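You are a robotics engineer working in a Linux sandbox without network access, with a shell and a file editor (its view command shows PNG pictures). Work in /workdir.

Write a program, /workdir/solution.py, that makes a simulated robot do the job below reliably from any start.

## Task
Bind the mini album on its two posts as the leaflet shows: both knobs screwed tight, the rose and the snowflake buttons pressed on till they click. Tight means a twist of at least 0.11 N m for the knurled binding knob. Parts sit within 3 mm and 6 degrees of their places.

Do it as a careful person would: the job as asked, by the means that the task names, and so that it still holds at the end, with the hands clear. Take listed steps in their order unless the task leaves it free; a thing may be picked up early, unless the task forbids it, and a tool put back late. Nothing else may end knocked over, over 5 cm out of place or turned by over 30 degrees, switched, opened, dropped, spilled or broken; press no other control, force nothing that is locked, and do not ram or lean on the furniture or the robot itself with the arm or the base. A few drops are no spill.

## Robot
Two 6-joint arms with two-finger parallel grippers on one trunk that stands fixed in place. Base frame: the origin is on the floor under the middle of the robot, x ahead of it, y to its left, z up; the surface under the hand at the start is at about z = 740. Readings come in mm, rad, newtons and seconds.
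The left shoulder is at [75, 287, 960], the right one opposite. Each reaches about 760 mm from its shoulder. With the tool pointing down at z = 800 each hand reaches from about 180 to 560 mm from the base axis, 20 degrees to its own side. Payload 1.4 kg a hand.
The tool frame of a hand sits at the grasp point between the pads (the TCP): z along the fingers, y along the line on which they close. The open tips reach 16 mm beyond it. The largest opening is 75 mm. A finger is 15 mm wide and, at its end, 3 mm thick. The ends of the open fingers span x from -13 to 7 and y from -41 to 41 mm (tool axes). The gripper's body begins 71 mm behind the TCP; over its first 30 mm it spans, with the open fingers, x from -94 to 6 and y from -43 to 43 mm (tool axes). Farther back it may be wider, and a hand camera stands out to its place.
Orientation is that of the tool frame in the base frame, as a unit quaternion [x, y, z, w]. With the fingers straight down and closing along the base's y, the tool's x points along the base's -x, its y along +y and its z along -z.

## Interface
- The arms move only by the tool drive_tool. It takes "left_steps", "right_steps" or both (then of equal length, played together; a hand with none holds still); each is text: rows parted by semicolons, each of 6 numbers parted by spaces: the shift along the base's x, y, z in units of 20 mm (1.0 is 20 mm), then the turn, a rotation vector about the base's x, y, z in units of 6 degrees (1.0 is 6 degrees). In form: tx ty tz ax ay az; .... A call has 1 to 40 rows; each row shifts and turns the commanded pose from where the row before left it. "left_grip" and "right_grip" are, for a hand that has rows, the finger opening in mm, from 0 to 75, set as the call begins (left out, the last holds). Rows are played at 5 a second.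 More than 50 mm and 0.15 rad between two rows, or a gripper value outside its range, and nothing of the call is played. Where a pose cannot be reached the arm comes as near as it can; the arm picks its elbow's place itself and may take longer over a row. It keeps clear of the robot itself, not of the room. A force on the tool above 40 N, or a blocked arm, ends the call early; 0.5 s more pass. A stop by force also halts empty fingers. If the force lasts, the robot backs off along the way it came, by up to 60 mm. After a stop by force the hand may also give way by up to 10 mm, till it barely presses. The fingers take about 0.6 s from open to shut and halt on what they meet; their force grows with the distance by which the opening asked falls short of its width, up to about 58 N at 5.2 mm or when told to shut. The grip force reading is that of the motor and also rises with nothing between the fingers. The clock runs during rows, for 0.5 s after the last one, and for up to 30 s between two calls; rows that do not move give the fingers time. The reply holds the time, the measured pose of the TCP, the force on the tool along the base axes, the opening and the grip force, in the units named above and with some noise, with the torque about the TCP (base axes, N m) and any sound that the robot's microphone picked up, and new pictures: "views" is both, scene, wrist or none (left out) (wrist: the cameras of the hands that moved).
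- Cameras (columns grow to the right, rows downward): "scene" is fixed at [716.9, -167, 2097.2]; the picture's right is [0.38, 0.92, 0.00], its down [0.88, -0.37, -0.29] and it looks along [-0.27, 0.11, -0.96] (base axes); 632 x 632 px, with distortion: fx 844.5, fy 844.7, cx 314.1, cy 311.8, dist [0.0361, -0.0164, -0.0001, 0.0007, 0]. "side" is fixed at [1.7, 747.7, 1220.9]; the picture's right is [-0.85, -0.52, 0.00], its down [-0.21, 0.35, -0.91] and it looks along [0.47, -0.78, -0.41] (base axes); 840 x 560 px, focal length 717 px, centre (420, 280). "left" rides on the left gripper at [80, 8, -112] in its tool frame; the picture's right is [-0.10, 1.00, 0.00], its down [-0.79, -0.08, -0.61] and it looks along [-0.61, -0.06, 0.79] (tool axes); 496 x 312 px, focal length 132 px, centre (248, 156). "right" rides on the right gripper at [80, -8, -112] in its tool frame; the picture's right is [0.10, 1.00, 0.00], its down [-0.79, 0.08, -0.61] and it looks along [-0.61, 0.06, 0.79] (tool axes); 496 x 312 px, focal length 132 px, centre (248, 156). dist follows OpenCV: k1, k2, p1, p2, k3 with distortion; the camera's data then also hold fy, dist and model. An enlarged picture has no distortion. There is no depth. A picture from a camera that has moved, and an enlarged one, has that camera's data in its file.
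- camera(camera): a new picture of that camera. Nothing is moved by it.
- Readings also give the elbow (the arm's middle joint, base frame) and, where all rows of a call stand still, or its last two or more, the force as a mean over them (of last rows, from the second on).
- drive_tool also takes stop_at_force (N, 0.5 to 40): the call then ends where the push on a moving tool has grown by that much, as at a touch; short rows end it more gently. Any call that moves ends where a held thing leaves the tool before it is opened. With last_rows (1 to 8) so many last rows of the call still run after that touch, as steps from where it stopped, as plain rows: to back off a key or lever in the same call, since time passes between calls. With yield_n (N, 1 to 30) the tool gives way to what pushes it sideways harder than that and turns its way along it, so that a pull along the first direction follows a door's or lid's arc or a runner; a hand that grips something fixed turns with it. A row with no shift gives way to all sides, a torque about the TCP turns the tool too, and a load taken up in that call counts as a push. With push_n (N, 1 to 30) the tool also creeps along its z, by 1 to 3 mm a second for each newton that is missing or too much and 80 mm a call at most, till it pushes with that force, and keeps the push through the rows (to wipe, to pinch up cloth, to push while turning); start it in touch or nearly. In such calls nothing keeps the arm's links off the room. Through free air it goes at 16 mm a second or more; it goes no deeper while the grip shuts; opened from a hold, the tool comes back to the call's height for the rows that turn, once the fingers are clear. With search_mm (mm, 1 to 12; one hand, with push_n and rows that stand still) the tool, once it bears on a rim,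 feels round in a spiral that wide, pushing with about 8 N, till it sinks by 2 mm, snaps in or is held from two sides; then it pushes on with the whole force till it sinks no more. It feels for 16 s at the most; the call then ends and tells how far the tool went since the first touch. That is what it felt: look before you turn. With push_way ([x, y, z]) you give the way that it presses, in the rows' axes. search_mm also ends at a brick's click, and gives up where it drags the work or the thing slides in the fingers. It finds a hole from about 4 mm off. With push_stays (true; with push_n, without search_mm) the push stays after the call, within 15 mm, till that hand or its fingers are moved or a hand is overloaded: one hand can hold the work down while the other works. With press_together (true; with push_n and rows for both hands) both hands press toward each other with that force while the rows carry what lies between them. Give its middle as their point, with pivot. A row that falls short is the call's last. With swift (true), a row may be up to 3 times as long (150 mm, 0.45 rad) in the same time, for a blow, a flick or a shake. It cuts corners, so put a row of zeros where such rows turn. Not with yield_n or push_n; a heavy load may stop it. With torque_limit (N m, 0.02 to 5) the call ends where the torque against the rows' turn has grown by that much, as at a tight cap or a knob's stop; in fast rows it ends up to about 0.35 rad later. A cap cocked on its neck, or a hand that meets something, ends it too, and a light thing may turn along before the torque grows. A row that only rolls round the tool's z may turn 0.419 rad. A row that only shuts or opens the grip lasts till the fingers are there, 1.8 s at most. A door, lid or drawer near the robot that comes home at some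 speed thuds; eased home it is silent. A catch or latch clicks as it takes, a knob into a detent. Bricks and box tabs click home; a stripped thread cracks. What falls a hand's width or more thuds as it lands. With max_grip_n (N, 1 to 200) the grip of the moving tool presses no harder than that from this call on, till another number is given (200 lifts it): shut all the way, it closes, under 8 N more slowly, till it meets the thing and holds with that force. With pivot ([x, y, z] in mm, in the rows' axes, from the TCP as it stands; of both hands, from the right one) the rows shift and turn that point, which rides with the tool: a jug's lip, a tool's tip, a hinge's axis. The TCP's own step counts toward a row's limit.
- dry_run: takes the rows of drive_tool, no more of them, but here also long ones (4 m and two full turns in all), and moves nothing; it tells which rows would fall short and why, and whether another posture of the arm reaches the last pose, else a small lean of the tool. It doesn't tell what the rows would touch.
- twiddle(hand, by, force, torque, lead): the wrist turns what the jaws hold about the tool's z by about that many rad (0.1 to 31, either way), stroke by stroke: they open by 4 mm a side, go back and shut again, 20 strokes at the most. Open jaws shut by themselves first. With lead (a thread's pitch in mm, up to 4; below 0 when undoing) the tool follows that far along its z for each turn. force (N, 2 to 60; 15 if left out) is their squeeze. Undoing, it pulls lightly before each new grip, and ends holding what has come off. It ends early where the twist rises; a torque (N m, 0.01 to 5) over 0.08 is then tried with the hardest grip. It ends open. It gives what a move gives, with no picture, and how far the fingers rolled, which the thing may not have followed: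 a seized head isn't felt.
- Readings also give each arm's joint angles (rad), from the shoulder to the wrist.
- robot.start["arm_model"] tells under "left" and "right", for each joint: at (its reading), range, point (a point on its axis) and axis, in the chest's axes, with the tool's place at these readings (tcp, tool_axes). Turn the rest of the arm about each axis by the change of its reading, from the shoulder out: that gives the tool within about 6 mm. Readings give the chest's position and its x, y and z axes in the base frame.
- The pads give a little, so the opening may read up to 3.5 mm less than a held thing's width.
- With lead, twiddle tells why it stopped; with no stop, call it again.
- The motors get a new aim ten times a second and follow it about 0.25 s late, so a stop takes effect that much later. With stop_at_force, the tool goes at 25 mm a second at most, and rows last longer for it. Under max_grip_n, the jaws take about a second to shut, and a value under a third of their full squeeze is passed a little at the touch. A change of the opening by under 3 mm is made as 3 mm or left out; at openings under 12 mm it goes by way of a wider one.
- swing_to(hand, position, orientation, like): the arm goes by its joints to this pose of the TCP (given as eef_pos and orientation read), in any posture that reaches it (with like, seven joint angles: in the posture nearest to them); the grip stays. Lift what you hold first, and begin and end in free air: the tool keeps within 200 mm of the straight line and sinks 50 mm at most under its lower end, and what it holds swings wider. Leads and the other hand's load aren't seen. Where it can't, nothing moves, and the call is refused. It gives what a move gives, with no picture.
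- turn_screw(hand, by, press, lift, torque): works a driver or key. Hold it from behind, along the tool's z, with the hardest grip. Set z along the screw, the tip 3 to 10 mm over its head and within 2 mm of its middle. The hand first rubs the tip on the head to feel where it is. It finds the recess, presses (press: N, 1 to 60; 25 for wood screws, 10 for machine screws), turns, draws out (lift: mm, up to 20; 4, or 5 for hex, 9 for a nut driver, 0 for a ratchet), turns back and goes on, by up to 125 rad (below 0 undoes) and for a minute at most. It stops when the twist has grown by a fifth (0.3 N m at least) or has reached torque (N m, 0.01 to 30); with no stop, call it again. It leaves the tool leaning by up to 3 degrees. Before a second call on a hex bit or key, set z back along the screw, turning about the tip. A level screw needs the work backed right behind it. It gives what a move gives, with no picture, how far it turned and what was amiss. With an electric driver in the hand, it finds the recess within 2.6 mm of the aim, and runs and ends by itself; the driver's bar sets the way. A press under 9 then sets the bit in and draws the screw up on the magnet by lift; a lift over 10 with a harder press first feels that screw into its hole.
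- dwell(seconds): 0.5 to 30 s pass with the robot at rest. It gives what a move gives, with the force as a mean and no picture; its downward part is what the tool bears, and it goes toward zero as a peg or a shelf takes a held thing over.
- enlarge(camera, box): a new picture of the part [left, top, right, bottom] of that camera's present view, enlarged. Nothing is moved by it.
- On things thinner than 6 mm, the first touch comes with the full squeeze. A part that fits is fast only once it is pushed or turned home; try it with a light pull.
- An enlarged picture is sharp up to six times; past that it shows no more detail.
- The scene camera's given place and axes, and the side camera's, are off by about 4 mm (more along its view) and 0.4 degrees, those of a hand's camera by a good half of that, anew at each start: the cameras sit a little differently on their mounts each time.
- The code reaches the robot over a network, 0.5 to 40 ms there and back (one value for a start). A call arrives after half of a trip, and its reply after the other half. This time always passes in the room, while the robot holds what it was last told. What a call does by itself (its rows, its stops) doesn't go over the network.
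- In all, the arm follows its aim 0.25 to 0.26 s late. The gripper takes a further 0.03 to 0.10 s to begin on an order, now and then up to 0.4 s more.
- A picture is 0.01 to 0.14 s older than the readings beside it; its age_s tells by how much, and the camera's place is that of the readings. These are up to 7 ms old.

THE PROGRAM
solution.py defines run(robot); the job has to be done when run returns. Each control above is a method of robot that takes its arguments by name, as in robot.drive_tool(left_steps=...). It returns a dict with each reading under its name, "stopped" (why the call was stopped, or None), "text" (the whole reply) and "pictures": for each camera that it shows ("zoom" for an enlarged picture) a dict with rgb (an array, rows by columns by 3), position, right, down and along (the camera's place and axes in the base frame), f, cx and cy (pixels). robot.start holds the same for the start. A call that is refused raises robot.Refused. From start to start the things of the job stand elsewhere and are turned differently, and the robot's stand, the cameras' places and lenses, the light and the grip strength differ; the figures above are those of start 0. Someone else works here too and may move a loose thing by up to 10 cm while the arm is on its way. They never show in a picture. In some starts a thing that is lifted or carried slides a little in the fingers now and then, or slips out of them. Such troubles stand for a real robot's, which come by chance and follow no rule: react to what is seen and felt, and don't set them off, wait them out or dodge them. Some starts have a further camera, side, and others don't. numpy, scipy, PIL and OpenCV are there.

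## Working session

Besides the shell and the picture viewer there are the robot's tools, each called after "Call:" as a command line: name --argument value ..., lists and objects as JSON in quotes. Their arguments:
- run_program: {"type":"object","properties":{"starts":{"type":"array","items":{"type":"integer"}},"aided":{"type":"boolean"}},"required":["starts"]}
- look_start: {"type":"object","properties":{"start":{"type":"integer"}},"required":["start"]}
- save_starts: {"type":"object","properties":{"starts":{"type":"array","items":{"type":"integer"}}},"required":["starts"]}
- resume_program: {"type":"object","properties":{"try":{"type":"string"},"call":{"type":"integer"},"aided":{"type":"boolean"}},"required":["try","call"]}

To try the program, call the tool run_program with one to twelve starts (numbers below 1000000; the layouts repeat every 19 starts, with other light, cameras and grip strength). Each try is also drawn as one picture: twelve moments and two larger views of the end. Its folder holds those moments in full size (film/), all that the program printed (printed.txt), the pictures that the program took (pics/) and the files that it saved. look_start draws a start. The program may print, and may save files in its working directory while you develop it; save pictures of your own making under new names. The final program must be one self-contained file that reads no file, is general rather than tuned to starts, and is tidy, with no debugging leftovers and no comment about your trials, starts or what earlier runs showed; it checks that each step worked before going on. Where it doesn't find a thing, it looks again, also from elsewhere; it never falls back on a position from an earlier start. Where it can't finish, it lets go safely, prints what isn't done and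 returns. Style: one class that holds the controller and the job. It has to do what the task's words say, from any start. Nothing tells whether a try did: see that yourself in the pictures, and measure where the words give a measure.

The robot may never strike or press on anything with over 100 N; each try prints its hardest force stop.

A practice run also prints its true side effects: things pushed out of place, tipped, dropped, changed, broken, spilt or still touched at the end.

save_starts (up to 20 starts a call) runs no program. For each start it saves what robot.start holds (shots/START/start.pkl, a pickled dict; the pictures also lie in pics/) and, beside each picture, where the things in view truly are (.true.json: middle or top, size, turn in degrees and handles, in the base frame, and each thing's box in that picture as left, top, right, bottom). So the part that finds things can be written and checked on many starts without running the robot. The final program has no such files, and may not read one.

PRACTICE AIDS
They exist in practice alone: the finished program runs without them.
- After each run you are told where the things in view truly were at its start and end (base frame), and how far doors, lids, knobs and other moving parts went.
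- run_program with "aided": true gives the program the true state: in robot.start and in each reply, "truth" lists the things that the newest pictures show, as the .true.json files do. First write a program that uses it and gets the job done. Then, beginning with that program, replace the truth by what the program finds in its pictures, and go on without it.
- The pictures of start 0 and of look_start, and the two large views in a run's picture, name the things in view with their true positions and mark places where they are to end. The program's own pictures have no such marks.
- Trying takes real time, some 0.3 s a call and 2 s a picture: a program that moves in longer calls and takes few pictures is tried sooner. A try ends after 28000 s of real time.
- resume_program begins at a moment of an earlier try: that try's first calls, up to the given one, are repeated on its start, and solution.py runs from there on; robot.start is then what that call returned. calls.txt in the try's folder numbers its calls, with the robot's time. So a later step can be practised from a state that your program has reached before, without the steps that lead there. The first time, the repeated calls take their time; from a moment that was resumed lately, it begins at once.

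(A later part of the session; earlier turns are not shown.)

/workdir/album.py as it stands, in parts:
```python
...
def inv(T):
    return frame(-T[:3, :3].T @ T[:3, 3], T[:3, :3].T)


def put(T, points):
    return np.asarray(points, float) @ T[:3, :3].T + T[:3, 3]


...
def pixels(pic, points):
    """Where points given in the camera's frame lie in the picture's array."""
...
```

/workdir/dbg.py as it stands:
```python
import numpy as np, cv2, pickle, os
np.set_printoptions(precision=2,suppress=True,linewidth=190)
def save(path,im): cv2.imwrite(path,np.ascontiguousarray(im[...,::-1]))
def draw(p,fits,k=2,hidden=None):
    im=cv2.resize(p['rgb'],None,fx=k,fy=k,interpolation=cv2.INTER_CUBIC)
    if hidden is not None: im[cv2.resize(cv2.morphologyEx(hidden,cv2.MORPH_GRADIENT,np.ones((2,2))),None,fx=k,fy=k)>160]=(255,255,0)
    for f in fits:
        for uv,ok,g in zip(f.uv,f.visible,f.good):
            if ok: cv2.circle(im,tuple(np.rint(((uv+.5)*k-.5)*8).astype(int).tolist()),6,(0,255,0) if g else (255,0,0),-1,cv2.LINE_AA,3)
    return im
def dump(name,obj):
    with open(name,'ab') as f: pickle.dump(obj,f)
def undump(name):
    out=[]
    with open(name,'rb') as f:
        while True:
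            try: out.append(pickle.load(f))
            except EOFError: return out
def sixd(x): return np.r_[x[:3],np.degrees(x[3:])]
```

Call:
run_program --starts '[3,0,8,6]' --aided true

```text
start 3: the program ran to its end; ended at 668 s after 460 calls; force stops 0; side effects: alb cover is still touched; picture: runs/012_start3/film.png
truly, at the start (base frame, mm): purple album page middle [402.0, 284.0, 755.0], turned -85.0 degrees; spacer strip middle [309.0, -213.0, 754.0], turned -79.0 degrees; teal album page middle [505.0, 152.0, 755.0], turned -93.0 degrees; spacer strip middle [354.0, -204.0, 754.0], turned -82.0 degrees; white album page middle [333.0, 150.0, 755.0], turned -89.0 degrees; spacer strip middle [400.0, -196.0, 754.0], turned -80.0 degrees; red album page middle [488.0, 288.0, 755.0], turned -88.0 degrees; spacer strip middle [445.0, -188.0, 754.0], turned -78.0 degrees; green album page middle [316.0, 280.0, 755.0], turned -84.0 degrees; spacer strip middle [490.0, -179.0, 754.0], turned -81.0 degrees; album front cover middle [422.0, 151.0, 756.0], turned -92.0 degrees; knurled binding knob middle [549.0, -297.0, 747.0], turned 147.0 degrees; knurled binding knob middle [263.0, -90.0, 747.0], turned 63.0 degrees; paper rose middle [317.0, 59.0, 747.0], turned 142.0 degrees; snowflake button middle [550.0, -91.0, 744.0], turned -45.0 degrees; snowflake button middle [310.0, -81.0, 744.0], turned 43.0 degrees
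truly, at the end (base frame, mm): purple album page middle [436.0, -5.0, 758.0], turned -90.0 degrees; spacer strip middle [457.0, -5.0, 759.0], turned -90.0 degrees; teal album page middle [436.0, -5.0, 764.0], turned -90.0 degrees; spacer strip middle [456.0, -5.0, 765.0], turned -90.0 degrees; white album page middle [436.0, -5.0, 771.0], turned -90.0 degrees; spacer strip middle [456.0, -5.0, 772.0], turned -90.0 degrees; red album page middle [436.0, -5.0, 777.0], turned -90.0 degrees; spacer strip middle [456.0, -5.0, 778.0], turned -90.0 degrees; green album page middle [436.0, -5.0, 783.0], turned -90.0 degrees; spacer strip middle [457.0, -5.0, 785.0], turned -90.0 degrees; album front cover middle [441.0, -6.0, 811.0], turned -90.0 degrees; knurled binding knob middle [549.0, -297.0, 747.0], turned 147.0 degrees; knurled binding knob middle [263.0, -90.0, 747.0], turned 63.0 degrees; paper rose middle [317.0, 59.0, 747.0], turned 142.0 degrees; snowflake button middle [550.0, -91.0, 744.0], turned -45.0 degrees; snowflake button middle [310.0, -81.0, 744.0], turned 43.0 degrees

start 0: the program ran to its end; ended at 693 s after 464 calls; force stops 0; side effects: none; picture: runs/012_start0/film.png
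truly, at the start (base frame, mm): purple album page middle [407.0, 263.0, 755.0], turned -84.0 degrees; spacer strip middle [403.0, -206.0, 754.0], turned -110.0 degrees; teal album page middle [500.0, 128.0, 755.0], turned -89.0 degrees; spacer strip middle [446.0, -223.0, 754.0], turned -113.0 degrees; white album page middle [328.0, 116.0, 755.0], turned -85.0 degrees; spacer strip middle [489.0, -240.0, 754.0], turned -111.0 degrees; red album page middle [493.0, 270.0, 755.0], turned -87.0 degrees; spacer strip middle [532.0, -256.0, 754.0], turned -109.0 degrees; green album page middle [322.0, 256.0, 755.0], turned -83.0 degrees; spacer strip middle [574.0, -273.0, 754.0], turned -112.0 degrees; album front cover middle [417.0, 122.0, 756.0], turned -88.0 degrees; knurled binding knob middle [327.0, -149.0, 747.0], turned -83.0 degrees; knurled binding knob middle [343.0, -311.0, 747.0], turned -51.0 degrees; paper rose middle [405.0, -123.0, 747.0], turned -93.0 degrees; snowflake button middle [616.0, -42.0, 744.0], turned -57.0 degrees; snowflake button middle [399.0, -69.0, 744.0], turned -17.0 degrees
truly, at the end (base frame, mm): purple album page middle [486.0, -55.0, 758.0], turned -90.0 degrees; spacer strip middle [507.0, -55.0, 759.0], turned -90.0 degrees; teal album page middle [486.0, -55.0, 764.0], turned -90.0 degrees; spacer strip middle [506.0, -55.0, 765.0], turned -90.0 degrees; white album page middle [486.0, -55.0, 771.0], turned -90.0 degrees; spacer strip middle [506.0, -55.0, 772.0], turned -90.0 degrees; red album page middle [485.0, -55.0, 777.0], turned -90.0 degrees; spacer strip middle [506.0, -55.0, 778.0], turned -90.0 degrees; green album page middle [486.0, -55.0, 783.0], turned -90.0 degrees; spacer strip middle [507.0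, -55.0, 784.0], turned -90.0 degrees; album front cover middle [490.0, -55.0, 791.0], turned -90.0 degrees; knurled binding knob middle [327.0, -149.0, 747.0], turned -83.0 degrees; knurled binding knob middle [343.0, -311.0, 747.0], turned -51.0 degrees; paper rose middle [405.0, -123.0, 747.0], turned -93.0 degrees; snowflake button middle [616.0, -42.0, 744.0], turned -57.0 degrees; snowflake button middle [399.0, -69.0, 744.0], turned -17.0 degrees

start 8: the program ran to its end; ended at 626 s after 419 calls; force stops 0; side effects: none; picture: runs/012_start8/film.png
truly, at the start (base frame, mm): purple album page middle [427.0, 346.0, 755.0], turned -91.0 degrees; spacer strip middle [289.0, -100.0, 754.0], turned -95.0 degrees; teal album page middle [483.0, 199.0, 755.0], turned -93.0 degrees; spacer strip middle [335.0, -105.0, 754.0], turned -98.0 degrees; white album page middle [311.0, 200.0, 755.0], turned -89.0 degrees; spacer strip middle [381.0, -110.0, 754.0], turned -96.0 degrees; red album page middle [513.0, 342.0, 755.0], turned -94.0 degrees; spacer strip middle [427.0, -114.0, 754.0], turned -94.0 degrees; green album page middle [341.0, 350.0, 755.0], turned -90.0 degrees; spacer strip middle [472.0, -119.0, 754.0], turned -97.0 degrees; album front cover middle [400.0, 199.0, 756.0], turned -92.0 degrees; knurled binding knob middle [566.0, -229.0, 747.0], turned -152.0 degrees; knurled binding knob middle [674.0, -172.0, 747.0], turned -158.0 degrees; paper rose middle [326.0, 4.0, 747.0], turned -54.0 degrees; snowflake button middle [328.0, -233.0, 744.0], turned -159.0 degrees; snowflake button middle [244.0, -224.0, 744.0], turned 105.0 degrees
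truly, at the end (base frame, mm): purple album page middle [436.0, 45.0, 758.0], turned -90.0 degrees; spacer strip middle [456.0, 45.0, 759.0], turned -90.0 degrees; teal album page middle [436.0, 45.0, 764.0], turned -90.0 degrees; spacer strip middle [457.0, 45.0, 765.0], turned -90.0 degrees; white album page middle [436.0, 46.0, 771.0], turned -90.0 degrees; spacer strip middle [457.0, 46.0, 772.0], turned -90.0 degrees; red album page middle [435.0, 45.0, 777.0], turned -90.0 degrees; spacer strip middle [456.0, 45.0, 778.0], turned -90.0 degrees; green album page middle [435.0, 45.0, 783.0], turned -90.0 degrees; spacer strip middle [456.0, 45.0, 784.0], turned -90.0 degrees; album front cover middle [440.0, 45.0, 790.0], turned -90.0 degrees; knurled binding knob middle [566.0, -229.0, 747.0], turned -152.0 degrees; knurled binding knob middle [674.0, -172.0, 747.0], turned -158.0 degrees; paper rose middle [326.0, 4.0, 747.0], turned -54.0 degrees; snowflake button middle [328.0, -233.0, 744.0], turned -159.0 degrees; snowflake button middle [244.0, -224.0, 744.0], turned 105.0 degrees

start 6: the program ran to its end; ended at 573 s after 403 calls; force stops 0; side effects: none; picture: runs/012_start6/film.png
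truly, at the start (base frame, mm): purple album page middle [394.0, 191.0, 755.0], turned -90.0 degrees; spacer strip middle [365.0, -275.0, 754.0], turned -89.0 degrees; teal album page middle [485.0, 47.0, 755.0], turned -98.0 degrees; spacer strip middle [411.0, -275.0, 754.0], turned -92.0 degrees; white album page middle [314.0, 62.0, 755.0], turned -94.0 degrees; spacer strip middle [457.0, -275.0, 754.0], turned -90.0 degrees; red album page middle [480.0, 189.0, 755.0], turned -93.0 degrees; spacer strip middle [503.0, -275.0, 754.0], turned -88.0 degrees; green album page middle [308.0, 194.0, 755.0], turned -89.0 degrees; spacer strip middle [549.0, -275.0, 754.0], turned -91.0 degrees; album front cover middle [403.0, 54.0, 756.0], turned -97.0 degrees; knurled binding knob middle [572.0, -362.0, 747.0], turned 71.0 degrees; knurled binding knob middle [517.0, -174.0, 747.0], turned 95.0 degrees; paper rose middle [267.0, -302.0, 747.0], turned 18.0 degrees; snowflake button middle [244.0, -221.0, 744.0], turned -42.0 degrees; snowflake button middle [513.0, -376.0, 744.0], turned -93.0 degrees
truly, at the end (base frame, mm): purple album page middle [436.0, -105.0, 758.0], turned -90.0 degrees; spacer strip middle [457.0, -105.0, 759.0], turned -90.0 degrees; teal album page middle [436.0, -105.0, 764.0], turned -90.0 degrees; spacer strip middle [457.0, -105.0, 765.0], turned -90.0 degrees; white album page middle [436.0, -105.0, 771.0], turned -90.0 degrees; spacer strip middle [457.0, -106.0, 772.0], turned -90.0 degrees; red album page middle [437.0, -106.0, 777.0], turned -90.0 degrees; spacer strip middle [457.0, -106.0, 778.0], turned -91.0 degrees; green album page middle [437.0, -106.0, 783.0], turned -90.0 degrees; spacer strip middle [457.0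, -106.0, 784.0], turned -90.0 degrees; album front cover middle [441.0, -106.0, 791.0], turned -90.0 degrees; knurled binding knob middle [572.0, -362.0, 747.0], turned 71.0 degrees; knurled binding knob middle [517.0, -174.0, 747.0], turned 95.0 degrees; paper rose middle [267.0, -302.0, 747.0], turned 18.0 degrees; snowflake button middle [244.0, -221.0, 744.0], turned -42.0 degrees; snowflake button middle [513.0, -376.0, 744.0], turned -93.0 degrees
```

```bash
cd /workdir && cp solution.py tmp/sheets_v1.py; cat > tmp/stat.py <<'EOF'
import sys,re,glob
for d in sorted(glob.glob(f'/workdir/runs/{sys.argv[1]}_start*')):
    print(d.split('/')[-1]); out=''
    for l in open(d+'/log.txt'):
        if l.startswith('====='): print(out) if out else None; out=l.split()[1].ljust(7); n=0
        elif ' plan ' in l: out+=' '+'/'.join('%d'%float(x) for x in re.findall(r'=([-\d.]+)',l))
        elif ' aim ' in l: n+=1
        elif ' dip ' in l: out+=f' | {n} aims dip {l.split("z=")[1].strip()}'; n=0
        elif ' deeper ' in l: out+=' > '+l.split('z=')[1].strip()
        elif l.startswith('lowered'): out+='  low '+' '.join(l.split('[')[1].split()[:3])
        elif 'seated' in l: out+='  seat '+l.split(None,3)[3].strip()
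    print(out)
EOF
python tmp/stat.py 012 | cut -c1-190
```

```text
012_start0
purple  30/3/0 | 10 aims dip -3.43 > -8.5  low -0.18 -1.7 25.54  seat 0.40 47 [  0.4    2.16   0.91   0.97 -14.49  -0.16]
spacer  20/0/0 | 3 aims dip -0.2 | 3 aims dip 2.55 | 3 aims dip -4.38 > -9.27  low -0.15 -0.11 1.61  seat 0.89 64 [-1.02 -7.46  9.34 -4.86 -2.41 -0.66]
teal    30/3/0 | 3 aims dip -2.21 > -14.73  low 1.67 -0.7 3.74  seat 0.91 130 [ 0.94 -0.79 -0.67  0.04 -0.28 -0.1 ]
spacer  20/0/0 | 2 aims dip -0.75 | 6 aims dip -3.95 > -9.88  low 0.07 0.93 2.2  seat 0.93 77 [-0.28 -0.34  0.75  0.08 -1.73  0.01]
white   30/3/0 | 1 aims dip -5.15 > -10.97  low 1.46 -0.4 5.84  seat 0.87 139 [ 0.66 -0.7  -0.58  0.04 -0.45 -0.19]
spacer  20/0/0 | 5 aims dip -3.34 > -9.97  low 0.3 1.35 8.95  seat 0.46 19 [  0.3   -3.2  -10.01  -9.82  -0.6    0.17]
red     30/3/3 | 2 aims dip -1.57 | 1 aims dip -1.81 | 1 aims dip -1.07 | 5 aims dip -2.14 > -9.55  low 0.96 -0.25 7.72  seat 0.91 129 [ 1.16  0.07 -0.65 -0.   -0.51 -0.08]
spacer  20/0/0 | 1 aims dip -1.32 | 5 aims dip 1.54 | 7 aims dip -4.06 > -12.52  seat 0.98 68 [-0.95 -0.11  0.2   0.1  -0.79 -0.08]
green   30/3/0 | 3 aims dip -1.98 | 10 aims dip 0.59 | 4 aims dip 0.57 | 1 aims dip -3.6 > -1.25 | 5 aims dip -0.08 | 10 aims dip -8.0 > -7.58  seat 0.15 12 [ 2.58 -8.85 -1.8  -1.53  4.94  0
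spacer  20/0/0 | 2 aims dip -3.78 > -10.24  seat 0.93 63 [-0.33  1.54 -1.09 -1.01 -1.82 -0.33]
cover   30/3/3 | 2 aims dip 0.11 | 2 aims dip -0.51 | 1 aims dip -4.54 > -8.34  seat 0.93 106 [-0.39  0.24 -0.83 -1.06 -0.89  0.64]
012_start3
purple  20/0/0 | 1 aims dip -4.72 > -12.17  low 0.03 -1.2 2.59  seat 0.89 87 [ 0.02  0.16  0.94  0.1  -0.48  0.12]
spacer  20/0/0 | 10 aims dip -0.96 | 2 aims dip -5.16 > -10.54  low -0.59 -0.1 -1.75  seat 0.85 70 [-0.11 -5.61  5.83 -2.76 -8.59 -0.29]
teal    20/0/0 | 6 aims dip -3.99 > -13.32  low -0.49 0.52 1.7  seat 0.90 110 [-0.54  0.97  0.88  0.49 -0.71 -0.12]
spacer  20/0/0 | 4 aims dip -3.7 > -9.89  low 0.58 0.83 1.18  seat 0.89 70 [-1.05 -4.4   5.47 -2.65 -3.88 -0.26]
white   20/0/0 | 2 aims dip -0.88 | 1 aims dip -0.36 | 4 aims dip -4.11 > -9.46  low 0.91 -0.73 13.45  seat 0.36 44 [ 0.23 -3.58 -3.02 -0.5  -6.88  0.13]
spacer  20/0/0 | 1 aims dip -5.52 > -14.45  low 0.2 0.68 2.84  seat 0.85 63 [-1.53 -5.96  5.99 -2.81  0.35 -0.26]
red     20/0/0 | 2 aims dip -5.27 > -13.29  low 0.16 -0.28 0.57  seat 0.85 85 [ 0.18  0.23 -0.6   0.2  -0.03  0.15]
spacer  20/0/0 | 10 aims dip -0.43 | 2 aims dip -3.81 > -12.46  seat 0.98 84 [ 0.31 -0.1  -0.47  0.03 -1.99 -0.18]
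green   20/0/0 | 1 aims dip -5.1 > -9.33  seat 0.86 83 [ 0.77 -0.8  -1.32 -0.13 -0.31  0.08]
spacer  20/0/0 | 7 aims dip -3.27 > -9.44  seat 0.90 66 [-0.77  0.94  0.1   2.04 -0.61  0.16]
cover   20/0/0 | 1 aims dip -4.48 > -5.26 | 4 aims dip -3.47 > -5.65 | 6 aims dip -3.45 > -6.33 | 9 aims dip -1.38 | 0 aims dip -4.16 > -5.06 | 0 aims dip -4.59 > -5.71 | 6 aims dip 0.1 | 4 
012_start6
purple  25/0/0 | 7 aims dip -1.21 | 1 aims dip -4.7 > -10.09  low -0.76 0.45 0.8  seat 0.83 98 [ 1.26  0.44 -0.94 -0.29 -0.43 -0.15]
spacer  20/0/0 | 2 aims dip -1.88 | 1 aims dip -1.38 | 2 aims dip -3.51 > -10.7  low 0.33 -0.29 17.85  seat 0.88 70 [  0.11  -6.57   7.92  -3.6  -10.38  -0.01]
teal    25/0/0 | 3 aims dip -3.88 > -10.11  low -1.24 0.47 1.61  seat 0.92 122 [-0.54  1.29  0.34  0.25 -0.78  0.34]
spacer  20/0/0 | 1 aims dip -4.67 > -9.39  low -0.22 0.92 15.47  seat 0.93 79 [-0.25 -0.13  0.97 -0.37 -1.59  0.43]
white   25/0/0 | 10 aims dip -0.07 | 10 aims dip -0.44 | 10 aims dip -0.32 | 2 aims dip -2.36 > -9.85  low -0.09 1.1 2.16  seat 0.92 145 [ 0.67  1.34 -0.14  0.16 -0.89 -0.03]
spacer  20/0/0 | 4 aims dip -3.93 > -12.68  low -0.97 0.44 1.64  seat 0.95 70 [-0.37  0.68 -0.94  0.4  -1.76  0.17]
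red     25/0/0 | 5 aims dip -7.3 > -10.23  low 0.39 -0.62 6.86  seat 0.76 85 [  1.66  -0.84   6.03   1.02 -19.85  -0.41]
spacer  20/0/0 | 7 aims dip -3.8 > -9.86  seat 0.99 86 [-0.13 -1.16  0.06 -0.2  -1.47 -0.19]
green   25/0/0 | 3 aims dip -1.16 | 0 aims dip -1.72 | 1 aims dip -4.87 > -10.1  seat 0.91 117 [  1.31  -1.22   3.26  -0.36 -12.42   0.01]
spacer  20/0/0 | 4 aims dip -1.39 | 0 aims dip -3.15 > -11.43  seat 0.91 66 [-1.54 -1.15  1.1  -0.63  6.2  -0.22]
cover   25/0/0 | 1 aims dip -2.14 > -9.74  seat 0.89 93 [ 0.79 -0.91 -0.64 -0.29 -2.81  0.18]
012_start8
purple  20/0/0 | 1 aims dip -4.96 > -11.71  low -0.4 -0.27 1.54  seat 0.90 111 [ 0.14 -0.63  0.35  0.01 -0.61  0.1 ]
spacer  20/0/0 | 5 aims dip -1.29 | 4 aims dip -0.73 | 6 aims dip -4.25 > -11.69  low -0.58 0.18 2.7  seat 0.93 90 [-0.16 -1.27  1.11 -0.48 -0.45  0.01]
teal    20/0/0 | 7 aims dip -6.07 > -9.64  low 1.1 -0.46 16.9  seat 0.90 110 [ 0.24  0.79  0.61  0.38 -0.8  -0.08]
spacer  20/0/0 | 10 aims dip -5.9 > -9.65  low 0.23 -1.05 15.61  seat 0.96 80 [-0.06 -3.27  3.16 -1.32  0.54 -0.32]
white   20/0/0 | 2 aims dip -1.58 | 6 aims dip -2.77 > -9.25  low 1.26 -0.74 13.57  seat 0.89 136 [ 0.54  0.46  0.23  0.08 -1.   -0.31]
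spacer  20/0/0 | 7 aims dip -0.78 | 7 aims dip -2.44 > -11.26  low 0.17 0.8 2.32  seat 0.93 71 [-0.66 -4.45  4.58 -1.92  0.25 -0.39]
red     20/0/0 | 1 aims dip -4.08 > -9.58  low 1.26 -1.23 7.6  seat 0.88 106 [ 0.83 -0.9  -0.7  -0.06 -0.19  0.08]
spacer  20/0/0 | 10 aims dip -1.21 | 2 aims dip -3.63 > -13.25  seat 0.97 77 [-0.22 -1.11  0.25 -0.18 -0.47 -0.34]
green   20/0/0 | 2 aims dip -4.36 > -10.21  seat 0.89 104 [-0.26 -0.92 -1.28 -0.37 -0.46 -0.17]
spacer  20/0/0 | 10 aims dip 1.16 | 10 aims dip -0.58 | 1 aims dip -5.35 > -9.71  seat 0.90 62 [-1.09 -0.01  0.21 -0.33 -0.13 -0.1 ]
cover   20/0/0 | 3 aims dip -4.36 > -6.14 | 1 aims dip -4.12 > -9.51  seat 0.93 89 [-0.23 -0.35 -1.47 -0.22 -0.36  0.08]
```

```bash
cd /workdir && ls runs/012_start0/*seated* | head -20; python - <<'EOF'
import sys; sys.path.insert(0,'/workdir')
from dbg import *
import album
L=undump('runs/012_start0/log.pkl'); L3=undump('runs/012_start3/log.pkl')
S=[l for l in L if l['tag']=='seated']; S3=[l for l in L3 if l['tag']=='seated']
ims=[S[0],S[1],S[8],S[10],S3[4],S3[9]]
ims=[cv2.resize(l['pic']['rgb'],None,fx=1.5,fy=1.5,interpolation=cv2.INTER_CUBIC) for l in ims]
save('tmp/a.png',np.vstack([np.hstack(ims[i:i+2]) for i in (0,2,4)]))
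EOF
```

```text
runs/012_start0/d022_seated.jpg
runs/012_start0/d038_seated.jpg
runs/012_start0/d048_seated.jpg
runs/012_start0/d061_seated.jpg
runs/012_start0/d071_seated.jpg
runs/012_start0/d081_seated.jpg
runs/012_start0/d100_seated.jpg
runs/012_start0/d116_seated.jpg
runs/012_start0/d141_seated.jpg
runs/012_start0/d151_seated.jpg
runs/012_start0/d167_seated.jpg
```

View /workdir/tmp/a.png

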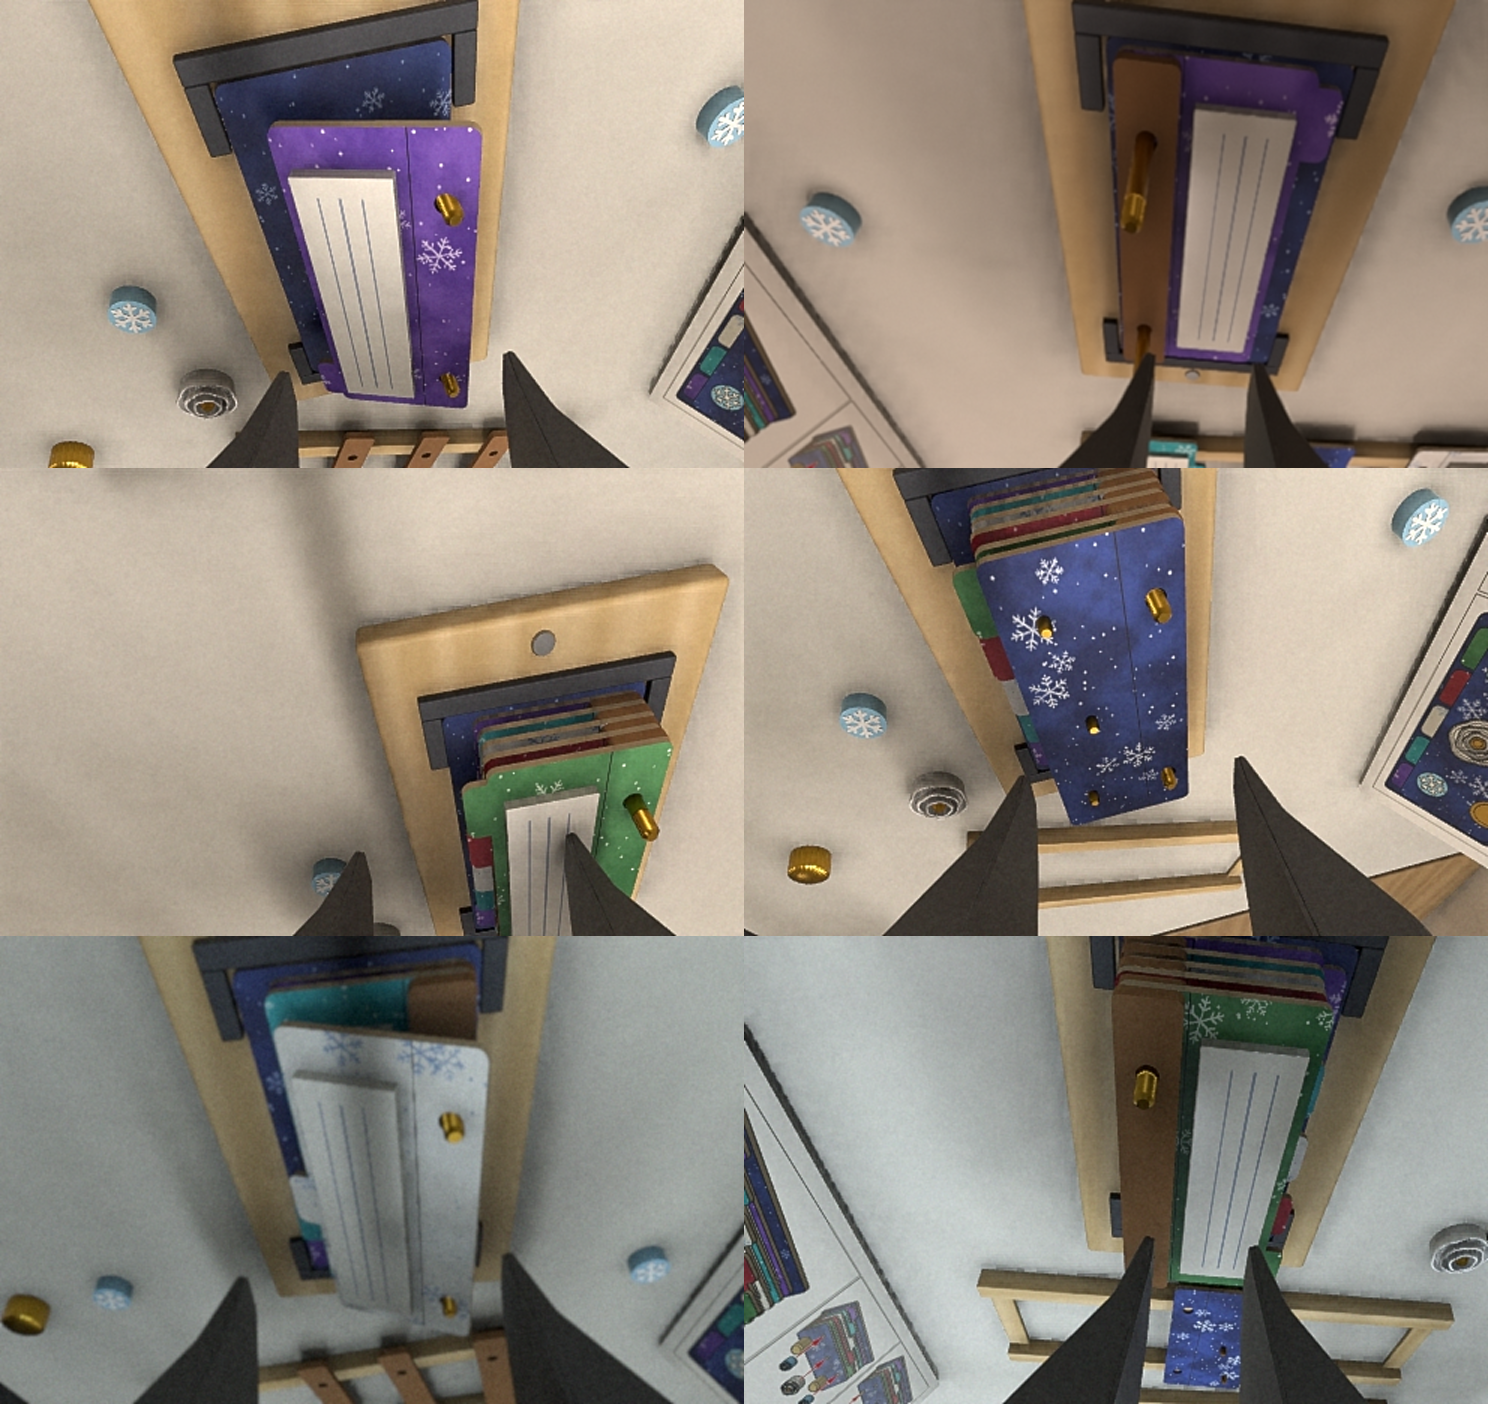

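```bash
cd /workdir && python - <<'EOF'
import sys; sys.path.insert(0,'/workdir')
from dbg import *
from album import *
ims=[]
for st in (8,6):
  L=undump(f'runs/012_start{st}/log.pkl')
  S=[l for l in L if l['tag']=='seated']
  for l in (S[0],S[2],S[3],S[6]):
    side=l['arm'].side
    uv=pixels(l['pic'],put(inv(l['tool']@l['arm'].mount)@l['jig'],(20.5,36*side,35)))
    ims.append(cv2.resize(cv2.getRectSubPix(l['pic']['rgb'],(50,64),tuple(map(float,uv))),None,fx=6,fy=6,interpolation=cv2.INTER_CUBIC))
save('tmp/a.png',np.vstack([np.hstack(ims[:4]),np.hstack(ims[4:])]))
EOF
grep -B14 -m2 "dip" runs/012_start0/log.txt | cut -c1-150 | head -40; awk '/===== green/,/===== spacer/' runs/012_start0/log.txt | tail -22 | cut -c1-150
```

```text
[15] held left 0.89 102 [-0.02 -0.07 -0.87 -0.04 -0.17 -0.46]
[16] jig left 0.49 33 [-1.59  1.26  3.45 -2.69 -2.36  1.01]
[17] held left 0.85 105 [-0.01  0.09 -0.    0.07 -0.13  0.04]
[18] jig left 0.88 78 [ 0.34 -0.16 -1.58  0.41  0.73 -0.36]
   aim miss=[ 1.63 -0.01 -0.   -0.22  0.03  0.04] above=6.16 off=[  0.66  -4.7   14.1  -14.99   0.91   0.87] moving=[0 0 0 1 1 0]
   aim miss=[-0.64  0.74 -0.   -0.08  0.74 -0.08] above=5.64 off=[-0.37 -3.95 12.03 -4.47 -1.08 -1.37] moving=[0 0 0 1 0 0]
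   aim miss=[ 0.96 -0.49 -0.   -0.23  0.5  -0.04] above=3.97 off=[-0.53 -0.62  0.02 11.45 -0.13 -0.15] moving=[0 0 0 1 0 0]
   aim miss=[ 2.05 -1.59 -0.   -0.42  0.21 -0.06] above=3.8 off=[ 0.6   2.58 -2.25 11.35 -0.    0.77] moving=[0 0 0 1 0 0]
   aim miss=[ 2.15 -1.22 -0.   -0.4   0.22 -0.06] above=3.32 off=[ 0.42 -0.54 -2.41  5.42  0.17 -0.39] moving=[0 0 0 1 0 0]
   aim miss=[ 1.18 -0.3  -0.   -0.25  0.46 -0.02] above=4.3 off=[ 0.04 -2.86  8.66  0.5  -1.15 -0.74] moving=[0 0 0 1 1 0]
   aim miss=[ 1.04 -0.42 -0.   -0.26  0.58 -0.  ] above=3.66 off=[ 1.03  1.14  2.41  4.23 -0.3   0.2 ] moving=[0 0 0 1 0 0]
   aim miss=[ 1.25 -0.65 -0.   -0.27  0.53 -0.02] above=2.59 off=[ 0.04 -4.84 13.91 -6.39 -0.52 -0.35] moving=[0 0 0 1 0 0]
   aim miss=[ 0.95 -0.3  -0.   -0.09  0.76  0.01] above=1.45 off=[ 1.84 -4.66  0.11  6.96  2.99  0.12] moving=[0 1 0 1 0 0]
   aim miss=[ 1.29 -0.9  -0.   -0.3   0.73 -0.03] above=5.53 off=[-0.97  0.48  3.28  3.99 -1.17  1.01] moving=[0 0 0 1 0 0]
   dip miss=[ 1.29 -0.9  -0.   -0.3   0.73 -0.03] z=-3.43
--
[22] seated left 0.40 47 [  0.4    2.16   0.91   0.97 -14.49  -0.16]
===== spacer t=109
[23] spacer right 1.00 85 [ 1.95  0.3  -1.52 -0.24 -0.01 -0.58]
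   plan alpha=20.0 beta=0.0 tip=0.0
[24] spacer right 0.98 79 [ 1.39  0.67 -0.09 -0.04 -0.06  0.07]
   down miss=[-2.56 -1.02 -0.82 -0.14  0.36  0.13]
   shut miss=[-2.46 -0.79 -1.75  0.1   0.27  0.07] w=15.0
[25] held right 0.98 66 [ 0.01  0.22 -0.34  0.11 -0.25 -0.1 ]
[26] jig right 0.94 69 [ 0.33  0.02 -0.17 -0.1   0.16  0.06]
[27] held right 0.98 61 [ 0.07 -0.23  0.14 -0.13 -0.26  0.01]
[28] jig right 0.94 67 [-0.01  0.19 -0.3  -0.21  0.5   0.1 ]
   aim miss=[ 1.62  1.65 -0.    0.2  -0.57 -0.34] above=5.66 off=[ 1.52 -2.91  2.09  3.23  3.97  0.  ] moving=[0 0 0 1 1 1]
   aim miss=[ 0.59  1.15 -0.    0.08 -0.39  0.04] above=6.11 off=[-0.4   0.46 -4.34  7.78  1.2  -0.04] moving=[0 0 0 1 1 0]
   aim miss=[ 0.92  0.92 -0.   -0.03 -0.56  0.04] above=6.87 off=[-0.22  0.77 -3.91  1.49 -3.41  0.51] moving=[0 0 0 1 1 0]
   dip miss=[-0.06 -0.6  -0.   -0.45 -0.46  0.03] z=-0.2
[135] jig left 0.24 12 [ 3.9  -4.05 -1.91 -1.78 -4.92  2.81]
[136] held left 0.94 92 [ 0.02  0.08  0.13 -0.25 -0.12 -0.02]
[137] jig left 0.87 58 [ 0.96 -1.01  0.17  0.08  0.04 -0.05]
   aim miss=[ 6.03 -4.53 -0.   -0.48 -0.49 -0.11] above=3.33 off=[ -1.98  22.79 -32.25  30.76   0.87  -2.68] moving=[0 0 0 1 0 0]
   aim miss=[ 2.46 -2.37 -0.    0.02  0.37 -0.01] above=0.52 off=[ -2.29 -16.99  53.07 -42.72  -0.69  -1.86] moving=[0 1 0 1 1 0]
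   aim miss=[-3.35  2.32 -0.    1.06  1.59  0.17] above=1.45 off=[-0.48  7.15  2.71 -8.03  0.1  -1.73] moving=[0 1 0 1 0 0]
   aim miss=[-1.6   0.7  -0.    0.75  1.2   0.21] above=0.61 off=[ -1.71  44.04 -55.55  15.66  -1.72  -7.27] moving=[0 1 0 1 0 1]
   aim miss=[-2.43  1.25  0.    1.    1.43  0.35] above=-4.22 off=[ -0.25 -30.06  -4.8  -11.82  -2.31   4.71] moving=[0 1 0 1 0 1]
   aim miss=[-2.3   1.85 -0.    1.25  1.14 -0.2 ] above=25.1 off=[ -1.51  16.31  40.15 -17.51  -2.13  -1.04] moving=[0 1 0 1 0 1]
   aim miss=[ 0.   -0.39 -0.    0.88  0.54  0.03] above=-15.45 off=[  0.11  -2.74 -31.08  -0.34  -2.95  -1.17] moving=[0 1 0 0 1 0]
   aim miss=[-2.15  2.18 -0.    1.52  1.05  0.18] above=16.32 off=[-0.41 30.78  8.35 16.14  4.21 -1.99] moving=[0 1 0 1 1 0]
   aim miss=[ 2.84 -3.25 -0.    0.26 -0.02  0.05] above=-16.19 off=[ -0.84 -37.54  88.98 -43.59   1.55  -4.91] moving=[0 1 0 1 1 0]
   aim miss=[-0.65 -0.64 -0.    0.92  0.69  0.3 ] above=1.45 off=[ -0.23  11.07 -13.98   6.93   2.73  -1.35] moving=[0 1 0 0 1 1]
   dip miss=[-0.65 -0.64 -0.    0.92  0.69  0.3 ] z=-8.0
   deeper miss=[ 4.44 -2.35  4.78 -1.01 -1.72 -0.14] z=-7.58
stay t=598.0 err [0. 0. 0. 0. 0. 0.] F [-4.9  3.1 -0.9] w 49.0 28.9 
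[138] held left 0.82 85 [-0.    0.07  0.17  1.06 -0.36 -0.03]
[139] jig left 0.26 33 [-1.39 -0.08  4.02  1.27  1.35 -1.03]
open t=599.7 err [ -5.44   3.95 -11.25   1.35   1.75   0.02] F [ 2.9 -2.6 -1. ] w 60.1 0.3 
[140] jig left 0.03 2 [-0.56  2.99 -1.63  2.92  0.11  0.84]
[141] seated left 0.15 12 [ 2.58 -8.85 -1.8  -1.53  4.94  0.26]
===== spacer t=608
```

View /workdir/tmp/a.png

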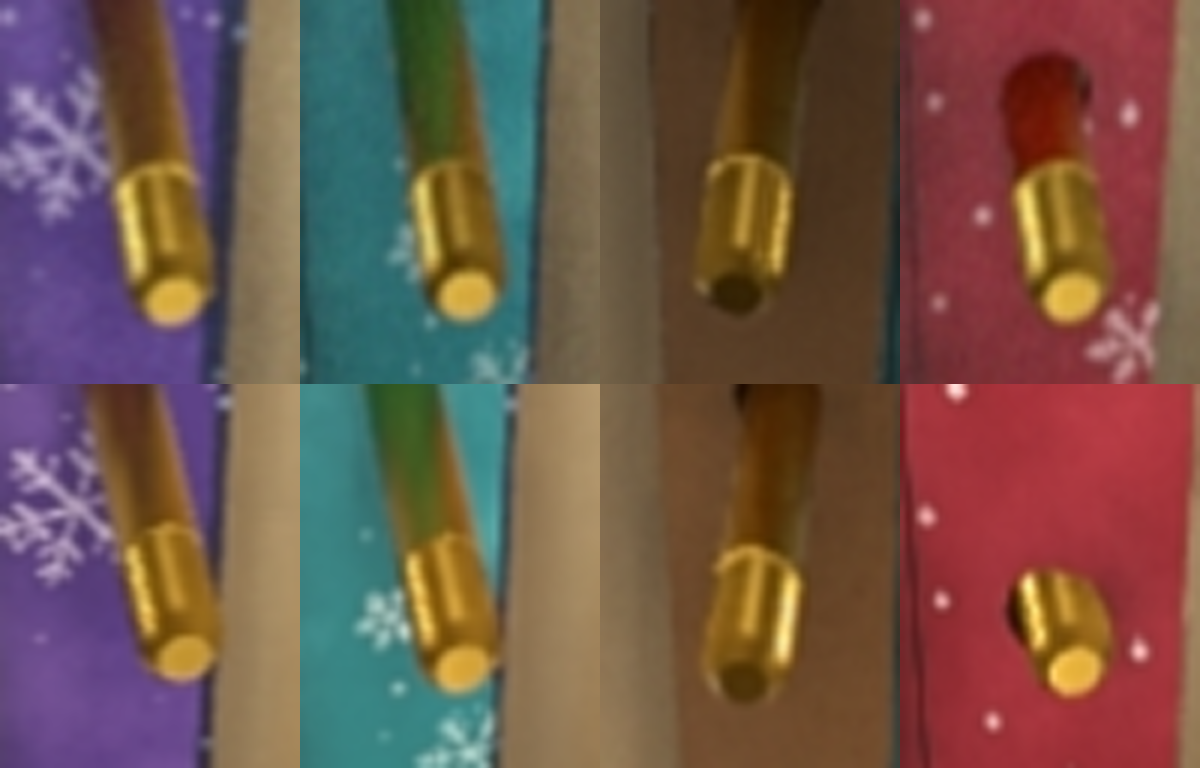

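```bash
cd /workdir && awk '/===== green/,/===== spacer/' runs/012_start0/log.txt | head -48 | cut -c1-150 | grep -v held; python - <<'EOF'
import sys; sys.path.insert(0,'/workdir')
from dbg import *
from album import *
L=undump(f'runs/012_start0/log.pkl')
for l in L:
    if l['tag']=='jig' and l['arm'].name=='left' and l['n'] in (18,45,68,90,120,122,125,128,131,134,135,137): a=l['arm']; print(l['n'],a.q,'bias',a.lag[:,0]*1e3,'fr',a.lag[:,1]*1e3,'lev',a.lag[:,2]*1e3)
EOF
```

```text
===== green t=472
[117] green left 0.94 127 [3.77 1.46 1.45 0.1  0.01 0.59]
   plan alpha=30.0 beta=3.0 tip=0.0
[118] green left 0.97 117 [ 2.08  1.64 -0.77  0.04 -0.14  0.05]
   down miss=[-2.04 -0.8  -0.3  -0.04  0.4  -0.13]
   shut miss=[-0.91 -0.23 -0.27 -0.09  0.16 -0.06] w=49.0
[120] jig left 0.18 13 [ 0.03 -0.3   1.6  -2.6  -0.57  2.56]
[122] jig left 0.88 59 [ 2.57 -1.65  1.04  0.15  0.08 -0.08]
   aim miss=[ 2.5  -2.74 -0.   -0.47 -0.43 -0.09] above=6.86 off=[-3.14 -6.11  5.66  4.61 -3.51 -5.06] moving=[0 0 0 1 1 0]
   aim miss=[ 1.78 -0.54 -0.    0.11 -0.22  0.28] above=9.65 off=[  0.01   7.58 -24.59  12.57   3.07  -4.75] moving=[0 1 0 1 1 1]
   aim miss=[-1.04 -0.05 -0.    0.05  0.31  0.18] above=6.59 off=[ -0.35  12.97 -26.08  15.19   0.84  -1.16] moving=[0 0 0 1 1 1]
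   dip miss=[-0.52 -0.11 -0.    0.02 -0.05  0.02] z=-1.98
[123] jig left 0.87 53 [ 3.24 -1.86  0.73  0.16  0.02  0.06]
[125] jig left 0.21 16 [-1.95  1.39  0.76 -0.07  4.95 -0.73]
   aim miss=[ 4.6  -2.66 -0.   -0.88 -1.14  0.1 ] above=-14.73 off=[ -2.44 -16.16   9.84  -1.23  -0.59  -0.54] moving=[0 1 0 1 1 0]
   aim miss=[ 0.52 -0.3  -0.   -0.38 -0.24  0.11] above=11.85 off=[-0.5   9.19 -0.15  4.32  0.92 -2.37] moving=[0 1 0 1 0 0]
   aim miss=[ 0.4  -0.81  0.   -0.46 -0.22  0.15] above=-0.55 off=[ -1.19  16.25 -18.37  12.28  -1.26  -3.59] moving=[0 1 0 1 1 0]
   aim miss=[ 0.59 -0.26 -0.   -0.31 -0.22  0.35] above=0.18 off=[ -0.31   7.53  22.66 -38.34   0.93  -4.14] moving=[0 1 0 1 0 1]
   aim miss=[-5.48  3.51  0.    0.55  1.04  0.22] above=-3.3 off=[ -1.   -11.16   3.05   4.49   1.44  -1.81] moving=[0 1 0 1 0 0]
   aim miss=[ 0.64 -1.05 -0.   -0.47 -0.28  0.22] above=10.15 off=[-0.16 -0.7  13.93 -1.05  2.89  0.82] moving=[0 1 0 1 1 1]
   aim miss=[ 0.79 -1.29 -0.   -0.49 -0.43 -0.11] above=0.95 off=[  0.01  15.58 -26.83  23.86  -0.98  -2.96] moving=[0 1 0 1 1 0]
   aim miss=[ 2.15 -1.27 -0.   -0.44 -0.72  0.07] above=2.4 off=[ 0.45 -5.36 -3.77  9.14 -0.61  0.42] moving=[0 1 0 1 0 0]
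   aim miss=[ 1.7  -0.49 -0.   -0.3  -0.59  0.09] above=8.7 off=[ -1.17 -15.4    0.42   2.38  -2.64  -2.68] moving=[0 0 0 1 1 0]
   aim miss=[ 0.54 -0.13 -0.   -0.2  -0.33  0.16] above=17.84 off=[  0.3  -11.37  10.8   -4.78   0.65  -0.82] moving=[0 1 0 1 0 0]
   dip miss=[ 0.54 -0.13 -0.   -0.2  -0.33  0.16] z=0.59
[126] jig left 0.66 25 [ 1.18 -6.6  -2.17 -3.37 -4.07  1.63]
[128] jig left 0.87 58 [ 0.91  2.22  4.29  0.   -0.22 -0.16]
   aim miss=[-0.77  1.22 -0.    0.38  0.59 -0.06] above=0.65 off=[ -2.6  -25.76 -22.75  -6.7   -0.01  -1.49] moving=[0 1 0 1 1 0]
   aim miss=[-3.3   2.19 -0.    0.59  1.2  -0.06] above=27.98 off=[-1.61 22.7  24.09 -8.2  -3.72 -3.45] moving=[0 1 0 1 0 0]
   aim miss=[ 0.88  0.15 -0.    0.18  0.26  0.14] above=-14.61 off=[-1.46 -1.16 17.76 -9.59 -0.54 -4.01] moving=[0 1 0 1 1 0]
   aim miss=[-0.45  0.08 -0.    0.13  0.61  0.26] above=0.75 off=[ -0.31  10.33 -10.98   7.15   1.32  -1.33] moving=[0 1 0 0 0 1]
   dip miss=[-0.1  -0.61 -0.    0.02  0.44  0.01] z=0.57
[129] jig left 0.86 56 [ 0.41 -0.35  0.9  -0.05  0.22 -0.  ]
[131] jig left 0.10 2 [ 1.96 -4.13 -4.85  0.14  3.83  0.77]
   aim miss=[ 0.48  0.03  0.    0.18  0.48 -0.  ] above=26.94 off=[ -0.39  19.12 -27.71  16.32   1.45  -0.97] moving=[0 1 0 1 0 0]
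   dip miss=[-0.04 -0.31 -0.    0.06  0.5  -0.01] z=-3.6
   deeper miss=[ 7.02 -5.1  10.9  -1.29 -2.28 -0.1 ] z=-1.25
[132] jig left 0.19 19 [-1.22 -2.08 -1.86 -1.6   1.18  1.3 ]
[134] jig left 0.87 56 [ 2.43 -1.85  0.19  0.08  0.08  0.  ]
   aim miss=[ 5.07 -1.74 -0.   -0.15 -0.5   0.06] above=1.1 off=[-0.02  4.25 -6.69 11.18 -8.21 -3.66] moving=[0 1 0 1 1 0]
   aim miss=[ 2.41  0.11 -0.    0.26  0.15  0.22] above=4.12 off=[ -0.55 -22.75  11.89 -18.38   7.16  -2.58] moving=[0 0 0 1 1 0]
   aim miss=[-3.71  0.52 -0.    0.2   1.58  0.02] above=15.99 off=[ -1.18 -20.96  -0.15  -7.01   2.    -2.39] moving=[0 1 0 1 1 0]
18 [ 0.61  1.16  0.71  0.99  1.14 -1.03] bias [-0.78  5.68  2.18 -1.8  -0.27 -1.3 ] fr [ 4.64 13.6   4.08  8.15  7.7   7.24] lev [0.   7.68 6.89 2.63 0.57 0.  ]
90 [ 0.62  1.11  0.83  0.89  1.17 -1.02] bias [-3.67  4.25  6.86 -1.06 -3.13 -4.65] fr [ 5.23 14.61  2.42  6.71  7.48  7.5 ] lev [ 0.    8.77  3.54 13.48  1.1   0.  ]
120 [ 0.61  1.27  0.52  1.13  1.13 -1.03] bias [-3.61  6.63 -1.04 -1.64 -3.43 -5.72] fr [ 5.4  13.86  1.92  6.75  7.44  7.5 ] lev [ 0.   11.88 -4.49 19.6   1.16  0.  ]
122 [ 0.61  1.22  0.57  1.09  1.13 -1.03] bias [-3.61  6.2  -1.04 -4.   -3.43 -5.72] fr [ 5.4  14.27  2.25  6.97  7.44  7.5 ] lev [ 0.   13.41 -8.63 22.    1.16  0.  ]
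125 [ 0.61  1.38  0.32  1.23  1.13 -1.03] bias [-3.61  4.9  -1.67 -6.46 -3.43 -5.72] fr [ 5.4  14.09  2.44  6.61  7.44  7.5 ] lev [ 0.   14.5  -7.76 23.51  1.16  0.  ]
128 [ 0.61  1.36  0.32  1.19  1.13 -1.03] bias [-3.61  6.37 -3.04 -6.46 -3.43 -5.72] fr [ 5.4  14.22  2.76  6.61  7.44  7.5 ] lev [ 0.   13.62 -5.99 23.51  1.16  0.  ]
131 [ 0.6   1.22  0.52  1.1   1.12 -1.03] bias [-3.61  7.64 -2.89 -4.12 -3.43 -5.72] fr [ 5.4  13.77  2.83  6.37  7.44  7.5 ] lev [ 0.   12.51 -6.49 21.41  1.16  0.  ]
134 [ 0.6   1.36  0.31  1.22  1.12 -1.03] bias [-3.61  7.64 -4.81 -4.12 -3.43 -5.72] fr [ 5.4  13.77  3.14  6.37  7.44  7.5 ] lev [ 0.   12.51 -5.78 21.41  1.16  0.  ]
135 [ 0.6   1.34  0.35  1.2   1.12 -1.02] bias [-3.61  7.64 -4.81 -4.12 -3.43 -5.72] fr [ 5.4  13.77  3.14  6.37  7.44  7.5 ] lev [ 0.   12.51 -5.78 21.41  1.16  0.  ]
137 [ 0.61  1.35  0.33  1.22  1.12 -1.03] bias [-3.61  9.57 -6.87 -1.68 -3.43 -5.72] fr [ 5.4  13.96  3.39  6.69  7.44  7.5 ] lev [ 0.   12.09 -5.21 20.24  1.16  0.  ]
```

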